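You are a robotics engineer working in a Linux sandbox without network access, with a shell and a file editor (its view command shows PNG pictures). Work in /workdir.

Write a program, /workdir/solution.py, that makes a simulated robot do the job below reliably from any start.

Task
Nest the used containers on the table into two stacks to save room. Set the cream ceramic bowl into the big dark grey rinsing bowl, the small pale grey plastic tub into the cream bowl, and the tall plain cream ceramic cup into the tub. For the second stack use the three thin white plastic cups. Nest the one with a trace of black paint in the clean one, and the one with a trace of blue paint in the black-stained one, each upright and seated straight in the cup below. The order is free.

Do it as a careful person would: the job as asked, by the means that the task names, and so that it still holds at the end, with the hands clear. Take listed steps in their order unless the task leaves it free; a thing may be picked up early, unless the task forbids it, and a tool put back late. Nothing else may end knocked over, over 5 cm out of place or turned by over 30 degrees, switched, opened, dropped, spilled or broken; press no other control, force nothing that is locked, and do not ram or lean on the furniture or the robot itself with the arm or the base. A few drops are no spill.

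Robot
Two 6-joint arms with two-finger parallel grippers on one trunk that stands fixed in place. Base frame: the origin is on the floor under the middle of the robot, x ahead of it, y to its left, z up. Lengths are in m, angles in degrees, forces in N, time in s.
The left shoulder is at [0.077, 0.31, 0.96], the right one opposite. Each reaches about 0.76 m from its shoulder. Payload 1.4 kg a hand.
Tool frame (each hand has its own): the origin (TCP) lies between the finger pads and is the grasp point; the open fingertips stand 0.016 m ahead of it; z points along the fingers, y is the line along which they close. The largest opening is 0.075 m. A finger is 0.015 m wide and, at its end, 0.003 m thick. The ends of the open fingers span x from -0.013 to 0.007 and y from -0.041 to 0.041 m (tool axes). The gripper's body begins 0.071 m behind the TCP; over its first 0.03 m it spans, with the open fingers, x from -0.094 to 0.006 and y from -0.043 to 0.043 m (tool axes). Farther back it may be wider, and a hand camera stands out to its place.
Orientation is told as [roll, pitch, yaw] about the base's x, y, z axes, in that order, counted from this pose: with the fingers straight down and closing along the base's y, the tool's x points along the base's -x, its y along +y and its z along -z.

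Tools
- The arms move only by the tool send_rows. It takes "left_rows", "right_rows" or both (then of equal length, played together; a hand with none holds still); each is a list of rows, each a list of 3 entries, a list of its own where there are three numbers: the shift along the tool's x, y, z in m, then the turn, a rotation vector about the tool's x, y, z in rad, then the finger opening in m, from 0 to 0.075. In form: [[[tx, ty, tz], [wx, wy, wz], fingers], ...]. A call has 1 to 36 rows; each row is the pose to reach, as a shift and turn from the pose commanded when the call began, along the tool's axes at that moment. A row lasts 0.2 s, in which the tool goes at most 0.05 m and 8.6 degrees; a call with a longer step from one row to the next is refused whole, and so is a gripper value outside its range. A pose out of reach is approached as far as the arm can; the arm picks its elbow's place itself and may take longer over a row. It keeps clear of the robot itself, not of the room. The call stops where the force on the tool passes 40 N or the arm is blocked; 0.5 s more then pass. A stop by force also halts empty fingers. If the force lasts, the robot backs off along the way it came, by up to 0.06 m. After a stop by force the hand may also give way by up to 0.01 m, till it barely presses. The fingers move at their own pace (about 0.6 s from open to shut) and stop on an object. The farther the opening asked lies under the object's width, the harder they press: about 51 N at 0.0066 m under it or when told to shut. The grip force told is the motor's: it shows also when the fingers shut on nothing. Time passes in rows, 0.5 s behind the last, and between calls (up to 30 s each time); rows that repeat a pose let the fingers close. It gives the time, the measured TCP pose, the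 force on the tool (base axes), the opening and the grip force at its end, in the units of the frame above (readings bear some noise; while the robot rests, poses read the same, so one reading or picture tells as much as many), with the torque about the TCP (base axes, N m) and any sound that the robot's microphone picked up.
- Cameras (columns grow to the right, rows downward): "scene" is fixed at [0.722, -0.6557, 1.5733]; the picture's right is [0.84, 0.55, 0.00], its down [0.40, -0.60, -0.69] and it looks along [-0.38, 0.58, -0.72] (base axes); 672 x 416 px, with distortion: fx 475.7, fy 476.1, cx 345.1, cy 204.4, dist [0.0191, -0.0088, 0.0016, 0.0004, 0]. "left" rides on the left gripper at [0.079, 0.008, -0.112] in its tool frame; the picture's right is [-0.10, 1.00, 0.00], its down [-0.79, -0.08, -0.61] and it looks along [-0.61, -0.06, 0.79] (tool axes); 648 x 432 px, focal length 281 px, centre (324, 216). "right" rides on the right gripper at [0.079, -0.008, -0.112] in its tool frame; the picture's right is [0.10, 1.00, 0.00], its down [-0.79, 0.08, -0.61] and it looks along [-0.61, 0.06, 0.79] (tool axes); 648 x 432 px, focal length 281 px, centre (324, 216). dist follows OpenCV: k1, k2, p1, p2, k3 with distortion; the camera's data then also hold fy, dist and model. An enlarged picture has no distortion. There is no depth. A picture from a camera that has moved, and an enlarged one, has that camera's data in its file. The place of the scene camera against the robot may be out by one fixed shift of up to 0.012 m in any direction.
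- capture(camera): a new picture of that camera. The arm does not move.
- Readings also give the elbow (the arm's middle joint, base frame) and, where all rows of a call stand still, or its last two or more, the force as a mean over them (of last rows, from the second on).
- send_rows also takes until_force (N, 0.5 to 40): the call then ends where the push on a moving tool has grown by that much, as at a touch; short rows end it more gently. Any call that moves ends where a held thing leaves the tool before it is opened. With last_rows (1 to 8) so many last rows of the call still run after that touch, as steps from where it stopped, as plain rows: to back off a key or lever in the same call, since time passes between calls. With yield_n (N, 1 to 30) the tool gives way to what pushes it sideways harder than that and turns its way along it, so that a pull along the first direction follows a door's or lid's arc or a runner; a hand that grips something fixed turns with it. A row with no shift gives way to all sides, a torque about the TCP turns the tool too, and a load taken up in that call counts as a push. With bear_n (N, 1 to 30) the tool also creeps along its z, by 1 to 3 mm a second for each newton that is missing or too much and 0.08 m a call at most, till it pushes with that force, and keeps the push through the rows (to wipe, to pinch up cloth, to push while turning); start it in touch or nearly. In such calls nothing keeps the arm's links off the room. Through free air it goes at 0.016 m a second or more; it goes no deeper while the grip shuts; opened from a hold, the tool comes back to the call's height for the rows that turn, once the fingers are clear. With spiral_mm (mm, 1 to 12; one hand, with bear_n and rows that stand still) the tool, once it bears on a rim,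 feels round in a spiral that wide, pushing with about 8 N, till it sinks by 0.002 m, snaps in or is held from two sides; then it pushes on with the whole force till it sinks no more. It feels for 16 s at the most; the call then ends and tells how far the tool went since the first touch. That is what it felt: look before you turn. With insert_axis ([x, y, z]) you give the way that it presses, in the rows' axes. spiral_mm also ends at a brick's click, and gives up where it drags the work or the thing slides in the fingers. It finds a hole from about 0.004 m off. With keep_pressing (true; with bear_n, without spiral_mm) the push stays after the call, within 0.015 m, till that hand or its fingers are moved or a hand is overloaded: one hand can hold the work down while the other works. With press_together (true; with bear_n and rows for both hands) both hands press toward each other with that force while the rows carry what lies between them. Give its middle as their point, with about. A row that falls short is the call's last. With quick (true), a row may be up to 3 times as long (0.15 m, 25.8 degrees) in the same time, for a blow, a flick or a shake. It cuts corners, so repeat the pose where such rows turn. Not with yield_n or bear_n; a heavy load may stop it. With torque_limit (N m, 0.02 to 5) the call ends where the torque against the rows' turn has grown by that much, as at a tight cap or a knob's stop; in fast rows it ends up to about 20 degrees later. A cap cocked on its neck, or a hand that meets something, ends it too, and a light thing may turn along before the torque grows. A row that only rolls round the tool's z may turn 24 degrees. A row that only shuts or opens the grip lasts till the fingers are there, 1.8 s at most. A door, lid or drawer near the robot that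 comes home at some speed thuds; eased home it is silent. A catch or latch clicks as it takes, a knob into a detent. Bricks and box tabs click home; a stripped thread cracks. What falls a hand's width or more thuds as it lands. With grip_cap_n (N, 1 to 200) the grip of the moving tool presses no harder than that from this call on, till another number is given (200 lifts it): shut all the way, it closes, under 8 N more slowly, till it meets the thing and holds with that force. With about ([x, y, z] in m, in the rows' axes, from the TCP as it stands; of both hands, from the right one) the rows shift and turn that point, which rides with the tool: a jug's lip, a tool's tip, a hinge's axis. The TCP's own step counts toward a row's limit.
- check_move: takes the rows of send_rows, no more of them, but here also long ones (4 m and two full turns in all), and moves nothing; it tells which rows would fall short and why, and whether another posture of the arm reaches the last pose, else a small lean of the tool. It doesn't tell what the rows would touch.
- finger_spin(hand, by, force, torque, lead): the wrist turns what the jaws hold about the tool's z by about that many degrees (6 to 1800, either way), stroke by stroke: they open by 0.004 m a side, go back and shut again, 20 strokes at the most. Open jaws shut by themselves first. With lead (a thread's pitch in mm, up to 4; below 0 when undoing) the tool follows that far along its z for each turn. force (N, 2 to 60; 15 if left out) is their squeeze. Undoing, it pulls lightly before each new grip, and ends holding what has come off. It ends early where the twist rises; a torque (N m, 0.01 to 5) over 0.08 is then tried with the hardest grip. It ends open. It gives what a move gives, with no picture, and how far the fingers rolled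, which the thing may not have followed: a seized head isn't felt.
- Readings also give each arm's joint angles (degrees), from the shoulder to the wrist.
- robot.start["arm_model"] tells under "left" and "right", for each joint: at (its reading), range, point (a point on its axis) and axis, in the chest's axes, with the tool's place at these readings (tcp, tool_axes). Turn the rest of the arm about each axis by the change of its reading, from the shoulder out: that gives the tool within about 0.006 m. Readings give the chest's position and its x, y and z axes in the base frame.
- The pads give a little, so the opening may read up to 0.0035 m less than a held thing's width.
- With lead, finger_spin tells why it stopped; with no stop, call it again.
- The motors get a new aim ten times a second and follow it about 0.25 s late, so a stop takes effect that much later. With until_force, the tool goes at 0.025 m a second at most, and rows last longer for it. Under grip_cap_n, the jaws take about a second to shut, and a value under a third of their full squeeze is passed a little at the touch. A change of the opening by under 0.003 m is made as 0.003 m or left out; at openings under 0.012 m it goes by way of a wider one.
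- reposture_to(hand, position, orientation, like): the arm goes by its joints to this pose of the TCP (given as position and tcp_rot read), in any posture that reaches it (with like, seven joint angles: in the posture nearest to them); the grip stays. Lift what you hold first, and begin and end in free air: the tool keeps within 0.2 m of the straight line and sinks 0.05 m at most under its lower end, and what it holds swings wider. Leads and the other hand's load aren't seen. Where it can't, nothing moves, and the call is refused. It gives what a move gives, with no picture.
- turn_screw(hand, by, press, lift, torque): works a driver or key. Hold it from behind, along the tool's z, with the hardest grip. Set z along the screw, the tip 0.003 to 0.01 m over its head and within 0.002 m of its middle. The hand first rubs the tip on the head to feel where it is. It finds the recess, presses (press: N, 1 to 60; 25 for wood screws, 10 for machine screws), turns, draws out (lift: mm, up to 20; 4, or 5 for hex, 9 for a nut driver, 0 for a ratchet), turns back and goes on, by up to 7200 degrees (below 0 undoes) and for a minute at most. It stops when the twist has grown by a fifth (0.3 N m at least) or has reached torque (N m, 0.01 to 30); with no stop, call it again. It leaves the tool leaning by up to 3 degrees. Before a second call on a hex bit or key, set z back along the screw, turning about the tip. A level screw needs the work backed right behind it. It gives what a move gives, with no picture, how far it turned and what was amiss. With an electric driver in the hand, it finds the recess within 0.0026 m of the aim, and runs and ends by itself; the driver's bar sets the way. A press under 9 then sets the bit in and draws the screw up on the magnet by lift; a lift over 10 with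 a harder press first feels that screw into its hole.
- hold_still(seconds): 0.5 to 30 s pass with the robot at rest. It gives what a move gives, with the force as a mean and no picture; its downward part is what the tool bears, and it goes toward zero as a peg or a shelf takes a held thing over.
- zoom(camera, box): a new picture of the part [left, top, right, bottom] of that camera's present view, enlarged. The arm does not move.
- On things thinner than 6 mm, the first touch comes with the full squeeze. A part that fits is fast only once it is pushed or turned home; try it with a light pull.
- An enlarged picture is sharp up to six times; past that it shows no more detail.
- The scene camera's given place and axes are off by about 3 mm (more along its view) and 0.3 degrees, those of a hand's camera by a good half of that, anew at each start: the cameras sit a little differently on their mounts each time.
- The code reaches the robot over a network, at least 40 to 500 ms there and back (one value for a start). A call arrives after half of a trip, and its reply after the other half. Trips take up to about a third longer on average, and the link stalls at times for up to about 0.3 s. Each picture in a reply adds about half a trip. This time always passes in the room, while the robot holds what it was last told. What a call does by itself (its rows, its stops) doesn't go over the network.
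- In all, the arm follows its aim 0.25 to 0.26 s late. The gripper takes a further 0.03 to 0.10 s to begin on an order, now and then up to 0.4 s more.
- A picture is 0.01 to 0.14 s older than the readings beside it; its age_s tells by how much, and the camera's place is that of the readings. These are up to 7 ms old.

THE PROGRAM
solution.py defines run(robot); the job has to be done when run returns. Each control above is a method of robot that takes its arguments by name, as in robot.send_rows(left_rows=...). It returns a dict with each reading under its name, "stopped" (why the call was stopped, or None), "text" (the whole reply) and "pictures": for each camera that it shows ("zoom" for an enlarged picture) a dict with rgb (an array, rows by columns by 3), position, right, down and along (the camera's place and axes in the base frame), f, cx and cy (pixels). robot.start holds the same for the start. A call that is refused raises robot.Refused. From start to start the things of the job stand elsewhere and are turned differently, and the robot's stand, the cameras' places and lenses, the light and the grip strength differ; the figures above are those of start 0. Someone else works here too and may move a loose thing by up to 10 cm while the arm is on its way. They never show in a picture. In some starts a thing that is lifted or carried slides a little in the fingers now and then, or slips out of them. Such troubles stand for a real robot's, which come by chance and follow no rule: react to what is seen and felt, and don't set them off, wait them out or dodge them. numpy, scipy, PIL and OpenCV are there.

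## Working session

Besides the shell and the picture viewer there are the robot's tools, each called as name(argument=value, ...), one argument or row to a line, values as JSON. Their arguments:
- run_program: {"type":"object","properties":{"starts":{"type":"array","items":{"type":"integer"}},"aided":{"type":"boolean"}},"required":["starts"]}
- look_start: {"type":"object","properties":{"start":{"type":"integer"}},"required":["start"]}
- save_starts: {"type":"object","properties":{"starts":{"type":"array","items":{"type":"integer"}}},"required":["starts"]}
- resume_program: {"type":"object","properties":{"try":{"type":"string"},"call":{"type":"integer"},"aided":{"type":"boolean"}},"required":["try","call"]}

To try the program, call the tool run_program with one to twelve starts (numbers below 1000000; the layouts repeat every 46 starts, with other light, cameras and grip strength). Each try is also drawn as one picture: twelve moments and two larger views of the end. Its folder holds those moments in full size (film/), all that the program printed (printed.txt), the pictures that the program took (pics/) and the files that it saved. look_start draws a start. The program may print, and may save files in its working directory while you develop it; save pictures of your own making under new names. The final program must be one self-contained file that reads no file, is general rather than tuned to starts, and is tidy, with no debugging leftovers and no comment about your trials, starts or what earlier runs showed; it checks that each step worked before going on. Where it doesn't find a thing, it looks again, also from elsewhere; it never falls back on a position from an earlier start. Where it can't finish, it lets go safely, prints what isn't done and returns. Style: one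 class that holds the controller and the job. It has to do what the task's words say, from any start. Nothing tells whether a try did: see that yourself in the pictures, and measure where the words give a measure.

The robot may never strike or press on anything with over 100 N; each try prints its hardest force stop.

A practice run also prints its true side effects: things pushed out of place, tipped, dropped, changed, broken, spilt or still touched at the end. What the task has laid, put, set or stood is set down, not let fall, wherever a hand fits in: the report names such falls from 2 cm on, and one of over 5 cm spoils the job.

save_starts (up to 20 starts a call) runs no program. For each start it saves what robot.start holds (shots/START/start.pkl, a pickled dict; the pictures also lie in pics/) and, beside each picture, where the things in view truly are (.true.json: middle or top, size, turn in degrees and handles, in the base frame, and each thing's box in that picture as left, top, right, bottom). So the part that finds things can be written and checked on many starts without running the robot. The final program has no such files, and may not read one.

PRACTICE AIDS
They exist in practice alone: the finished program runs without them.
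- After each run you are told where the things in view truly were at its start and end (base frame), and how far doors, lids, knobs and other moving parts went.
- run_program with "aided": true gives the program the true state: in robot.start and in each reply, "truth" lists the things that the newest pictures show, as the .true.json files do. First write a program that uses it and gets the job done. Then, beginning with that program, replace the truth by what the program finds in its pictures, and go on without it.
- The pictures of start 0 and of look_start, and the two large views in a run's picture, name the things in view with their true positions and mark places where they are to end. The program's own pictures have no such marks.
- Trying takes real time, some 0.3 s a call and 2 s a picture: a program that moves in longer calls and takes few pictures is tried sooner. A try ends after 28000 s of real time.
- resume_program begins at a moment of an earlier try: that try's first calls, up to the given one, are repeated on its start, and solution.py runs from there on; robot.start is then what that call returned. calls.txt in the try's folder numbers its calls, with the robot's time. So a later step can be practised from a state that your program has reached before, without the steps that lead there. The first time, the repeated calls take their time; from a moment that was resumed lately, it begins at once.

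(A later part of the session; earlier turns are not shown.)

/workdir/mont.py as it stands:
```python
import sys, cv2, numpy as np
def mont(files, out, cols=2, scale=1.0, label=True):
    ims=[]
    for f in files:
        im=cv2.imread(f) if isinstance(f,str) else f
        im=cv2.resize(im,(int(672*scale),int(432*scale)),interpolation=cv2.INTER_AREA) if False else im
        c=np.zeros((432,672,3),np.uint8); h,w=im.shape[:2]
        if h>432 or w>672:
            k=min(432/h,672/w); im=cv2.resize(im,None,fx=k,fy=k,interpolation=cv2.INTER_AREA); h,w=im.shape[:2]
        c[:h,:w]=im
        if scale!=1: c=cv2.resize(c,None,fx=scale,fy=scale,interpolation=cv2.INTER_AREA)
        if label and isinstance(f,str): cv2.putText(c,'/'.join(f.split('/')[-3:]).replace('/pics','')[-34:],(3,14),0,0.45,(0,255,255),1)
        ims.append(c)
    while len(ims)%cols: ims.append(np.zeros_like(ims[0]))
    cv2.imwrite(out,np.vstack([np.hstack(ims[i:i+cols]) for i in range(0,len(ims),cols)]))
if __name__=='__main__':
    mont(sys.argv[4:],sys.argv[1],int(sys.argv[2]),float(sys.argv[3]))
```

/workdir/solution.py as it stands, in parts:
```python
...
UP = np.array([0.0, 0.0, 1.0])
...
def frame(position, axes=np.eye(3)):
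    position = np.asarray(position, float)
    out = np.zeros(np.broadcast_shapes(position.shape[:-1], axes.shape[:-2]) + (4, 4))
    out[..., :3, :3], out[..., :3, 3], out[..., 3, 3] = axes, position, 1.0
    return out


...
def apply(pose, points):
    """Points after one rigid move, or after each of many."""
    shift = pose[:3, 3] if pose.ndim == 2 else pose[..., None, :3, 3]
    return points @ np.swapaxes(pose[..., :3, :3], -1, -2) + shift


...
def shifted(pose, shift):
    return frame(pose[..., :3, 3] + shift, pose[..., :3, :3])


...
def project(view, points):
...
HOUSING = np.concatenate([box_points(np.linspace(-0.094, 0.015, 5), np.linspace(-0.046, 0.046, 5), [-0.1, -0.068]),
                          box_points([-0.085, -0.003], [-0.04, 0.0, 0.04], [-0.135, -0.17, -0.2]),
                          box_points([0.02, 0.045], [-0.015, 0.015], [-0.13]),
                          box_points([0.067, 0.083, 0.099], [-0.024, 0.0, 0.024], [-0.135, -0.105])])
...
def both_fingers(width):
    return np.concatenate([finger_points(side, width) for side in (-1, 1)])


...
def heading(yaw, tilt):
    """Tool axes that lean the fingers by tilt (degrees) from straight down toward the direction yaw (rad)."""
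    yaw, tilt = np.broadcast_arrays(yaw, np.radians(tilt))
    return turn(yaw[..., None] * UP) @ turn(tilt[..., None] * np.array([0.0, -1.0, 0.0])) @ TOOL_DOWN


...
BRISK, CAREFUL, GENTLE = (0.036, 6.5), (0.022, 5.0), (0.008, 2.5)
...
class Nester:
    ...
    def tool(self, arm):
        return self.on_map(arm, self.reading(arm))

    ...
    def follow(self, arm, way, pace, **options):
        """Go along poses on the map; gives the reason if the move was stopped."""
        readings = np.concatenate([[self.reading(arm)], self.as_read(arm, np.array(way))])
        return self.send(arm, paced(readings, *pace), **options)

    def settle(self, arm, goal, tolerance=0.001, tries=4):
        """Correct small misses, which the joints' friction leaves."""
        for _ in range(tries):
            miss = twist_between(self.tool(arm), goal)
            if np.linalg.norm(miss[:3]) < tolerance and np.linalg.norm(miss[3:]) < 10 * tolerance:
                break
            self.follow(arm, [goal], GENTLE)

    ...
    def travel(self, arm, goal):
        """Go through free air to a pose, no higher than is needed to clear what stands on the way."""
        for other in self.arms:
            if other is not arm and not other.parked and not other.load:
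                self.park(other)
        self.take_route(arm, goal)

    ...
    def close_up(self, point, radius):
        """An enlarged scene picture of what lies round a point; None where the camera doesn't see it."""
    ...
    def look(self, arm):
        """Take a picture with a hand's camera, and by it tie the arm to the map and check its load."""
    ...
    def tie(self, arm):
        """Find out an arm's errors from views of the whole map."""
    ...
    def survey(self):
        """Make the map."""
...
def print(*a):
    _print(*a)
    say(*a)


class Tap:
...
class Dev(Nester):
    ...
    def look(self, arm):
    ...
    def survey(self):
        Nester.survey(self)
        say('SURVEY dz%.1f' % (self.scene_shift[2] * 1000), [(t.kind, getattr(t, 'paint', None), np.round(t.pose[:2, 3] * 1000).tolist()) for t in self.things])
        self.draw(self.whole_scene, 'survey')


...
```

```bash
cd /workdir && cut -c1-210 runs/009_start0/log.txt | sed 's/  */ /g' | grep -v "place .* True" | grep -v " down " | awk 'NR<30 || NR>40'
```

```text
SURVEY dz-0.0 [('cup', 'blue', [505.0, -306.0]), ('cup', 'clean', [383.0, -208.0]), ('cup', 'black', [365.0, -372.0]), ('basin', None, [398.0, 18.0]), ('mug', None, [720.0, -138.0]), ('bowl', None, [414.0, 239.
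PLAN black clean ('right', 20, -1, 0.24)
c15 t26 r look_at:937 sup0.67/940 d[-1.9 1.8 1.4] [ 0.5 -2.6 -2.3] w74.9 g0 F[-0. -0. -2.] 
PLAN black clean ('right', 20, -1, 0.04)
c18 t30 r pick:1104 sup0.66/639 d[-1. 3.8 0.3] [ 0.3 -0.2 0.1] w33.7 g0 F[-3. 1. 1.] 
c21 t33 r pick:1108 sup0.69/547 d[-0.9 -0. -0.3] [ 0.1 -0.2 -0.2] w33.7 g0 F[-1. -1. 2.] 
c24 t37 r pick:1113 sup0.66/393 d[-0. 0. -0.3] [ 0. -0. -0.] w33.7 g0 F[-0. -1. 2.] 
c27 t41 r pick:1121 sup0.72/390 d[-0.7 -0.4 0.3] [0. 0.1 0. ] w4.0 g51 F[-1. -1. -3.] | grip0.64/115 [-3.3 0.9 1.7] [-0.8 -0.5 1.8] lean1.9 z0.7767 black@[ 362. -372.] z0.778 t3
c31 t47 r place:1149 sup0.62/485 d[-0.1 -1. -0.6] [-0.3 -0.3 -0.3] w4.0 g50 F[-1. -1. 1.] | grip0.71/114 [ 1.2 -1. -1.7] [-0.5 1.2 0.1] lean0.9 z0.8338 black@[ 382. -211.] z0.835 t1
c34 t50 r place:1153 sup0.62/466 d[0. 0.3 0.3] [-0. -0. -0.1] w4.0 g51 F[ 0. -1. 1.] | grip0.71/114 [ 0.1 -0.1 -0.3] [ 0.3 -0. 0. ] lean0.4 z0.8179 black@[ 384. -209.] z0.819 t0
 c37 entry [ 0.2 -0. 29.6] F [-2. -0. -1.]
c41 t58 r place:1164 sup0.61/392 d[-0.2 0.8 -0.4] [-0. -0.1 0. ] w4.0 g51 F[-0. 1. 1.] | grip0.60/113 [ 0.6 -0.6 -1.3] [ 0.3 0.2 -0.5] lean0.3 z0.7879 black@[ 384. -208.] z0.787 t0
 c42 touch [-0.5 -0.1 -3.7] F [-0. 1. 1.]
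 c43 touch [ 0.6 0.2 -1.2] F [-0. 0. 3.]
c44 t60 r place:1166 sup0.60/347 d[-0.1 -0.4 0.2] [-0.1 0.2 0.2] w4.0 g51 F[-0. 0. 3.] | grip0.57/113 [ 1.4 -1.5 -2.6] [ 0.2 0.5 -0.8] lean1.2 z0.7853 clean@[ 384. -208.] z0.751 t0 black@[ 384. -208.] z0.
c48 t66 r place:1169 sup0.64/646 d[-0.3 -0.4 -0.2] [ 0.1 -0. 0.2] w30.0 g0 F[ 0. 2. -2.] 
 c48 result [-3.4 -2.8 35.1 1.2 0. ] F [ 0. 2. -2.]
PLAN blue black ('right', 20, 1, 0.03)
c51 t69 r pick:1104 sup0.64/272 d[0.1 1.2 0.4] [ 0. 0. -0.3] w33.0 g0 F[-7. -2. -1.] 
c54 t73 r pick:1108 sup0.62/203 d[ 0.5 1.6 -1.2] [ 0.1 -0.1 -0.1] w33.0 g0 F[0. 1. 2.] 
c57 t76 r pick:1113 sup0.62/194 d[ 0.1 0.2 -0.3] [-0. 0.1 0.2] w33.0 g0 F[-1. 0. 1.] 
c60 t80 r pick:1121 sup0.50/71 d[-1.1 -1. -1.1] [-0.3 -0.1 0.1] w3.6 g51 F[-4. -0. -2.] | grip0.74/120 [-2.2 1.2 0.4] [ 1.5 0.5 -2.4] lean3.2 z0.7699 blue@[ 501. -307.] z0.772 t3
c64 t86 r place:1149 sup0.63/645 d[-0.7 -3.5 2.5] [ 0.1 0. -0.1] w3.6 g51 F[2. 0. 3.] | grip0.67/119 [ 0. 0.3 -0.3] [-0.1 -0.2 0.8] lean1.3 z0.8750 blue@[ 382. -211.] z0.874 t1
c67 t90 r place:1153 sup0.63/635 d[-0.1 0.5 0. ] [ 0.1 -0. 0.1] w3.6 g50 F[-0. -0. 1.] | grip0.71/120 [ 0.2 0.1 -0.5] [-0.2 -0.1 -0.5] lean0.5 z0.8534 blue@[ 383. -207.] z0.852 t0
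 c68 entry [-0.2 0.2 30.8] F [ 1. -0. 2.]
c72 t95 r place:1164 sup0.62/482 d[0.1 0.8 0.5] [-0.1 -0.3 0.3] w3.6 g51 F[0. 1. 2.] | grip0.62/121 [-0.8 -0.6 1.9] [ 1.1 0.2 -0.8] lean1.4 z0.8220 blue@[ 383. -208.] z0.822 t1
 c73 touch [ 0.4 0.2 -4.1] F [0. 0. 2.]
 c74 touch [ 0.3 0.2 -2.4] F [2. 2. 3.]
 c75 touch [ 0.3 -0.2 -0.3] F [1. 0. 3.]
c103 t140 l place:1153 sup0.68/201 d[1.2 0.5 0.3] [ 0.2 -0. 0.1] w5.9 g51 F[ 1. -0. 0.] | grip0.52/122 [-0. 0.3 0.6] [-0. 0.1 0.3] lean0.3 z0.8246 bowl@[403. 17.] z0.823 t1
 c104 entry [-0.2 0.1 54.9] F [ 1. 0. -1.]
c110 t148 l place:1164 sup0.68/247 d[-1.4 -0.5 -0. ] [ 0.4 -0.2 -0.3] w5.9 g51 F[-1. 0. -0.] | grip0.66/122 [ 0.1 -0.4 -0.2] [ 0.1 0.3 -0.7] lean0.6 z0.7709 basin@[399. 17.] z0.750 t0 bowl@[400. 15.] z0.769
 c111 touch [-0.1 0.7 -3.2] F [-1. -0. 1.]
 c112 touch [-0.2 -0.1 -3.2] F [ 0. -0. -1.]
 c113 touch [ 0.2 -0.1 -0.9] F [-1. -1. 2.]
c114 t151 l place:1166 sup0.65/267 d[0. 1.3 0.5] [ 0.3 -0.1 -0.1] w5.9 g51 F[-1. -1. 2.] | grip0.65/121 [-0.2 0.4 0.1] [ 0.2 -0.5 0.2] lean0.3 z0.7644 basin@[400. 15.] z0.750 t0 bowl@[400. 15.] z0.762 t1
c118 t157 l place:1169 sup0.64/519 d[0.1 1.3 0. ] [-0. -0.1 0.2] w17.8 g0 F[-1. 3. -2.] 
 c118 result [-2.4 0.6 14. 0.3 0. ] F [-1. 3. -2.]
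PLAN tub bowl ('left', 20, -1, 0.19)
c122 t162 l pick:1104 sup0.61/291 d[-0.5 -3.8 1.4] [-0.2 0. -0.1] w33.0 g0 F[-2. -0. 1.] 
c125 t166 l pick:1108 sup0.63/197 d[ 0.5 -0.5 -0.8] [-0.1 0.1 -0. ] w33.0 g0 F[ 0. -0. 2.] 
c128 t169 l pick:1113 sup0.60/170 d[-0.1 0. -0. ] [ 0. -0. 0.1] w33.0 g0 F[ 4. -2. 1.] 
c131 t173 l pick:1121 sup0.74/42 d[ 0.6 0.4 -0.8] [ 0.1 -0.2 -0.3] w3.6 g51 F[ 6. -2. -3.] | grip0.63/124 [-3.5 -2.8 -0.8] [-0.6 0.5 2.1] lean2.9 z0.7657 tub@[574. 200.] z0.765 t3
c135 t180 l place:1149 sup0.53/540 d[ 0.4 5. -1.7] [-0.5 -0.1 0. ] w3.6 g51 F[ 2. -1. -0.] | grip0.64/123 [0. 0.1 0.6] [-0.1 -0.2 1.4] lean0.8 z0.8466 tub@[398. 19.] z0.847 t1
c138 t184 l place:1153 sup0.55/523 d[0.3 1. 1. ] [-0.1 0. 0. ] w3.6 g51 F[-3. 4. 1.] | grip0.62/123 [ 0.2 -0.3 -0.6] [ 0.4 -0.2 0. ] lean0.6 z0.8349 tub@[397. 13.] z0.834 t1
 c141 entry [-0.9 0.5 43.7] F [-4. 5. -0.]
c146 t192 l place:1164 sup0.60/260 d[-0.9 -2.7 -0. ] [ 0.9 -0.5 -0.1] w3.6 g50 F[-2. 2. 1.] | grip0.65/124 [0.1 0.2 0.1] [ 0. 0.1 -0.1] lean1.2 z0.7860 tub@[397. 13.] z0.784 t1
 c147 touch [ 0. -0.6 -3.5] F [-1. 0. 2.]
 c148 touch [ 0.2 -0.5 -1.3] F [0. 1. 2.]
 c149 touch [ 1. 0.3 -1.2] F [0. 0. 3.]
 c150 touch [ 0.3 0.1 -0.6] F [ 1. -0. 4.]
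c151 t197 l place:1166 sup0.54/261 d[0.7 0.7 0.5] [ 0.1 -0.1 0.1] w3.6 g51 F[ 1. -0. 4.] | grip0.65/122 [ 0.1 -0.3 -0.5] [-0.2 -0. -0.9] lean1.2 z0.7799 bowl@[401. 16.] z0.762 t4 tub@[399. 13.] z0.778 t1
c155 t203 l place:1169 sup0.57/553 d[ 0.2 -0.6 0.2] [0.4 0.2 0. ] w29.7 g0 F[ 1. 0. -3.] basin@[398. 14.] z0.750 t0 bowl@[401. 15.] z0.762 t5 tub@[398. 14.] z0.777 t2
 c155 result [ 1.7 -0.6 14.9 1.8 80.6] F [ 1. 0. -3.]
PLAN mug tub ('right', 60, -1, 2.24)
c161 t218 r pick:1104 sup0.75/143 d[-0.6 0.7 -5.1] [-0.1 0.4 0.1] w45.5 g0 F[ 2. -0. 1.] 
c163 t220 r pick:1108 sup0.62/156 d[-1.4 1.7 -0.8] [-0. -0.1 -0.1] w45.5 g0 F[-10. -2. 1.] 
c167 t224 r pick:1113 sup0.73/62 d[-0.1 1.1 -0.6] [ 0.1 -0. -0. ] w45.5 g0 F[1. 1. 1.] 
c170 t229 r pick:1121 sup0.00/0 d[ 0. -0. 0.] [0. 0. 0.] w10.2 g51 F[-8. -2. -2.] | grip0.65/54 [-4.1 3.6 7.9] [ 3.2 -3.4 0.7] lean1.7 z0.7527 mug@[ 724. -138.] z0.751 t2
c174 t237 r place:1149 sup0.67/22 d[ 0. -0. 0.] [0. 0. 0.] w8.6 g51 F[ 1. 1. -2.] | grip0.56/59 [0.4 0.6 1.5] [ 0.6 -5.1 0.6] lean5.5 z0.8669 mug@[402. 14.] z0.863 t8
 place tub None 0.67/19 [0. 0. 0.]
c177 t240 r place:1153 sup0.68/58 d[0.1 0.7 0.5] [-0.2 -0.7 -0.3] w8.6 g51 F[ 0. 0. -2.] | grip0.59/59 [-0.1 1.1 1.3] [ 0.9 0.4 -0.6] lean1.4 z0.8511 mug@[397. 15.] z0.848 t2
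 c180 entry [ 0.1 0.9 57.3] F [ 0. -1. -1.]
c186 t250 r place:1164 sup0.47/191 d[-0.6 -0.4 0.7] [-0. 0. 0.3] w8.6 g51 F[-1. 0. 0.] | grip0.44/54 [ 2.9 -2.3 -1.7] [ 0.1 3. -2.5] lean3.6 z0.7942 mug@[398. 13.] z0.792 t3
 c187 touch [ 0.1 0.3 -2.6] F [-1. 1. -0.]
 c188 touch [-0.2 -0. -4.1] F [-4. -1. 2.]
 c189 touch [-0.1 -0.3 -2.8] F [0. 0. 2.]
 c190 touch [ 0.2 0.4 -0.3] F [-0. 0. 2.]
c191 t255 r place:1166 sup0.45/222 d[-0.1 -0. 0. ] [-0. 0.1 0.1] w8.6 g51 F[-0. 0. 2.] | grip0.38/52 [0. 0. 0.] [0. 0. 0.] lean3.6 z0.7842 basin@[399. 14.] z0.750 t0 mug@[398. 13.] z0.783 t3
c195 t260 r place:1169 sup0.40/196 d[ 1.4 -2.4 -0.1] [-0.6 0.1 -0.4] w34.7 g0 F[ 3. 2. -0.] mug@[398. 14.] z0.781 t2
 c195 result [ 2.6 -1.6 3.1 1.6 81.5] F [ 3. 2. -0.]
END t268 calls 198 cpu 30
```

View /workdir/runs/009_start0/film.png

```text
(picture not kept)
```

```bash
cd /workdir && python3 mont.py pics/m.png 3 0.75 runs/009_start0/v{161,167,170,174,186,195}.jpg
```

```text
(no output)
```

View /workdir/pics/m.png

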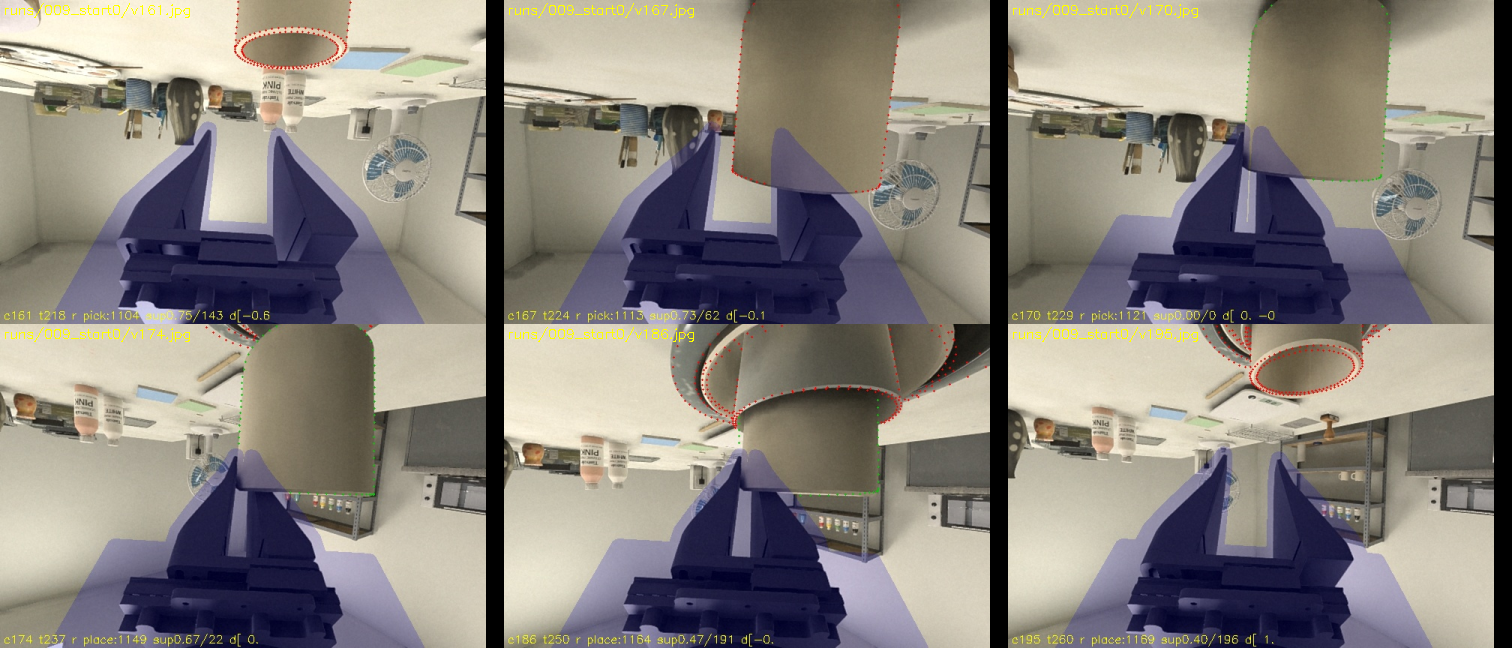

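```bash
cd /workdir && cat src/[a-z]_*.py - > solution.py <<'E'

def run(robot):
    d = Dev(Tap(robot))
    d.survey()
    arm = d.arms[1]
    d.tie(arm)
    arm.opening = 0.03
    yaw = np.arctan2(0.27, 0.6)
    for tilt in (70.0, 62.0):
        pose = frame([0.655, -0.03, 0.86], heading(yaw, tilt))
        d.travel(arm, pose)
        d.settle(arm, pose)
        d.look(arm)
        view = d.close_up(apply(d.tool(arm), np.array([0.02, 0, -0.08])), 0.13)
        im = np.ascontiguousarray(view.rgb[:, :, ::-1].astype(np.uint8))
        im = np.clip(im * 1.8, 0, 255).astype(np.uint8)
        for x, y in project(view, apply(d.tool(arm), np.concatenate([HOUSING, both_fingers(0.03)[::5], [arm.mount[:3, 3]]]))):
            cv2.circle(im, (int(x), int(y)), 1, (0, 0, 255), -1)
        cv2.imwrite('side%d.png' % tilt, im)
        d.follow(arm, [shifted(pose, -0.045 * UP)], GENTLE)
        for k in range(16):
            before = d.tool(arm)
            d.follow(arm, [shifted(before, -0.003 * UP)], GENTLE)
            t = d.tool(arm)
            print(tilt, 'tcp z %.4f cam z %.4f housing %.4f tilt %.1f' % (t[2, 3], (t @ arm.mount)[2, 3], apply(t, HOUSING)[:, 2].min(), np.degrees(np.arccos(-t[2, 2]))), d.last['right_force'])
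            if d.last['right_force'][2] > 6 or t[2, 3] < 0.768:
                break
        d.follow(arm, [pose], GENTLE)
E
```

```text
(no output)
```

run_program(
  starts=[0],
  aided=true,
)

```text
start 0: the program ran to its end; ended at 81 s after 62 calls; force stops 0; side effects: none; picture: runs/010_start0/film.png
truly, at the start (base frame, m): blank bowl middle [0.415, 0.238, 0.778], turned 136.0 degrees; grey rinsing bowl middle [0.399, 0.018, 0.782], turned -172.0 degrees; shard tub middle [0.58, 0.2, 0.78], turned -90.0 degrees; blank cup middle [0.722, -0.139, 0.795], turned 29.0 degrees; black paint cup middle [0.366, -0.374, 0.778], turned 39.0 degrees; mixing cup middle [0.384, -0.209, 0.778], turned -2.0 degrees; blue paint cup middle [0.506, -0.307, 0.778], turned 109.0 degrees
truly, at the end (base frame, m): blank bowl middle [0.415, 0.238, 0.778], turned 136.0 degrees; grey rinsing bowl middle [0.399, 0.018, 0.782], turned -172.0 degrees; shard tub middle [0.58, 0.2, 0.78], turned -90.0 degrees; blank cup middle [0.722, -0.139, 0.795], turned 29.0 degrees; black paint cup middle [0.366, -0.374, 0.778], turned 39.0 degrees; mixing cup middle [0.384, -0.209, 0.778], turned -2.0 degrees; blue paint cup middle [0.506, -0.307, 0.778], turned 109.0 degrees; wooden stirring stick middle [0.7, 0.11, 0.754], turned 0.0 degrees; kitchen scale tare button middle [0.668, 0.169, 0.769], slid to -0.0 (shut 0.0, open 0.002); kitchen scale middle [0.75, 0.23, 0.759], turned -86.0 degrees; painted tile middle [0.97, 0.07, 0.754], turned -82.0 degrees; painted tile middle [0.99, 0.2, 0.754], turned -96.0 degrees; paint bottle middle [1.07, -0.09, 0.824], turned -70.0 degrees; lid middle [1.07, -0.09, 0.893], turned -70.0 degrees
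truly, parts that move: kitchen scale tare button slides from 0 (shut) to 2 (open) mm: -0 at the start, -0 to -0 on the way, -0 at the end
70.0 tcp z 0.8217 cam z 0.7846 housing 0.7630 tilt 70.6 [-5.2, -1.4, 2.8]
70.0 tcp z 0.8186 cam z 0.7817 housing 0.7602 tilt 70.5 [-5.0, -2.4, 2.1]
70.0 tcp z 0.8183 cam z 0.7810 housing 0.7594 tilt 70.7 [-2.0, -1.1, 1.4]
70.0 tcp z 0.8140 cam z 0.7769 housing 0.7554 tilt 70.6 [-1.5, -0.4, 2.4]
70.0 tcp z 0.8110 cam z 0.7738 housing 0.7523 tilt 70.6 [-6.5, -3.0, 3.0]
70.0 tcp z 0.8091 cam z 0.7717 housing 0.7502 tilt 70.7 [-4.1, -1.4, 1.4]
70.0 tcp z 0.8040 cam z 0.7671 housing 0.7456 tilt 70.5 [-5.4, -1.2, 2.5]
70.0 tcp z 0.8027 cam z 0.7656 housing 0.7440 tilt 70.6 [-4.4, -1.8, 2.2]
70.0 tcp z 0.8028 cam z 0.7652 housing 0.7437 tilt 70.8 [-6.2, -2.5, 4.1]
70.0 tcp z 0.8027 cam z 0.7651 housing 0.7436 tilt 70.8 [-5.6, -3.4, 5.0]
70.0 tcp z 0.8027 cam z 0.7651 housing 0.7436 tilt 70.8 [-5.9, -3.0, 6.5]
62.0 tcp z 0.8224 cam z 0.8030 housing 0.7817 tilt 63.0 [0.4, -0.4, 2.5]
62.0 tcp z 0.8184 cam z 0.7991 housing 0.7777 tilt 63.0 [-5.2, -3.1, 3.0]
62.0 tcp z 0.8139 cam z 0.7951 housing 0.7737 tilt 62.8 [0.8, 0.4, 2.4]
62.0 tcp z 0.8113 cam z 0.7925 housing 0.7711 tilt 62.8 [-0.7, -0.2, 1.7]
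62.0 tcp z 0.8098 cam z 0.7904 housing 0.7691 tilt 63.0 [-5.8, -3.3, 3.1]
62.0 tcp z 0.8068 cam z 0.7877 housing 0.7663 tilt 62.9 [-0.8, -1.0, 2.2]
62.0 tcp z 0.8036 cam z 0.7845 housing 0.7632 tilt 62.9 [-0.3, 0.0, 0.7]
62.0 tcp z 0.8014 cam z 0.7821 housing 0.7607 tilt 63.0 [0.3, -0.6, 2.2]
62.0 tcp z 0.7957 cam z 0.7773 housing 0.7560 tilt 62.6 [-3.2, -1.6, 1.6]
62.0 tcp z 0.7917 cam z 0.7736 housing 0.7522 tilt 62.5 [-2.4, -1.4, 1.8]
62.0 tcp z 0.7901 cam z 0.7718 housing 0.7504 tilt 62.6 [-1.6, -1.1, 2.0]
62.0 tcp z 0.7860 cam z 0.7679 housing 0.7466 tilt 62.5 [-8.0, -3.6, 3.4]
62.0 tcp z 0.7828 cam z 0.7646 housing 0.7433 tilt 62.5 [-2.4, -1.3, 1.9]
62.0 tcp z 0.7812 cam z 0.7628 housing 0.7415 tilt 62.6 [-3.6, -2.0, 2.7]
62.0 tcp z 0.7811 cam z 0.7627 housing 0.7414 tilt 62.6 [-6.7, -3.1, 4.5]
62.0 tcp z 0.7810 cam z 0.7626 housing 0.7413 tilt 62.6 [-6.6, -3.2, 6.0]
```

View /workdir/runs/010_start0/side70.png

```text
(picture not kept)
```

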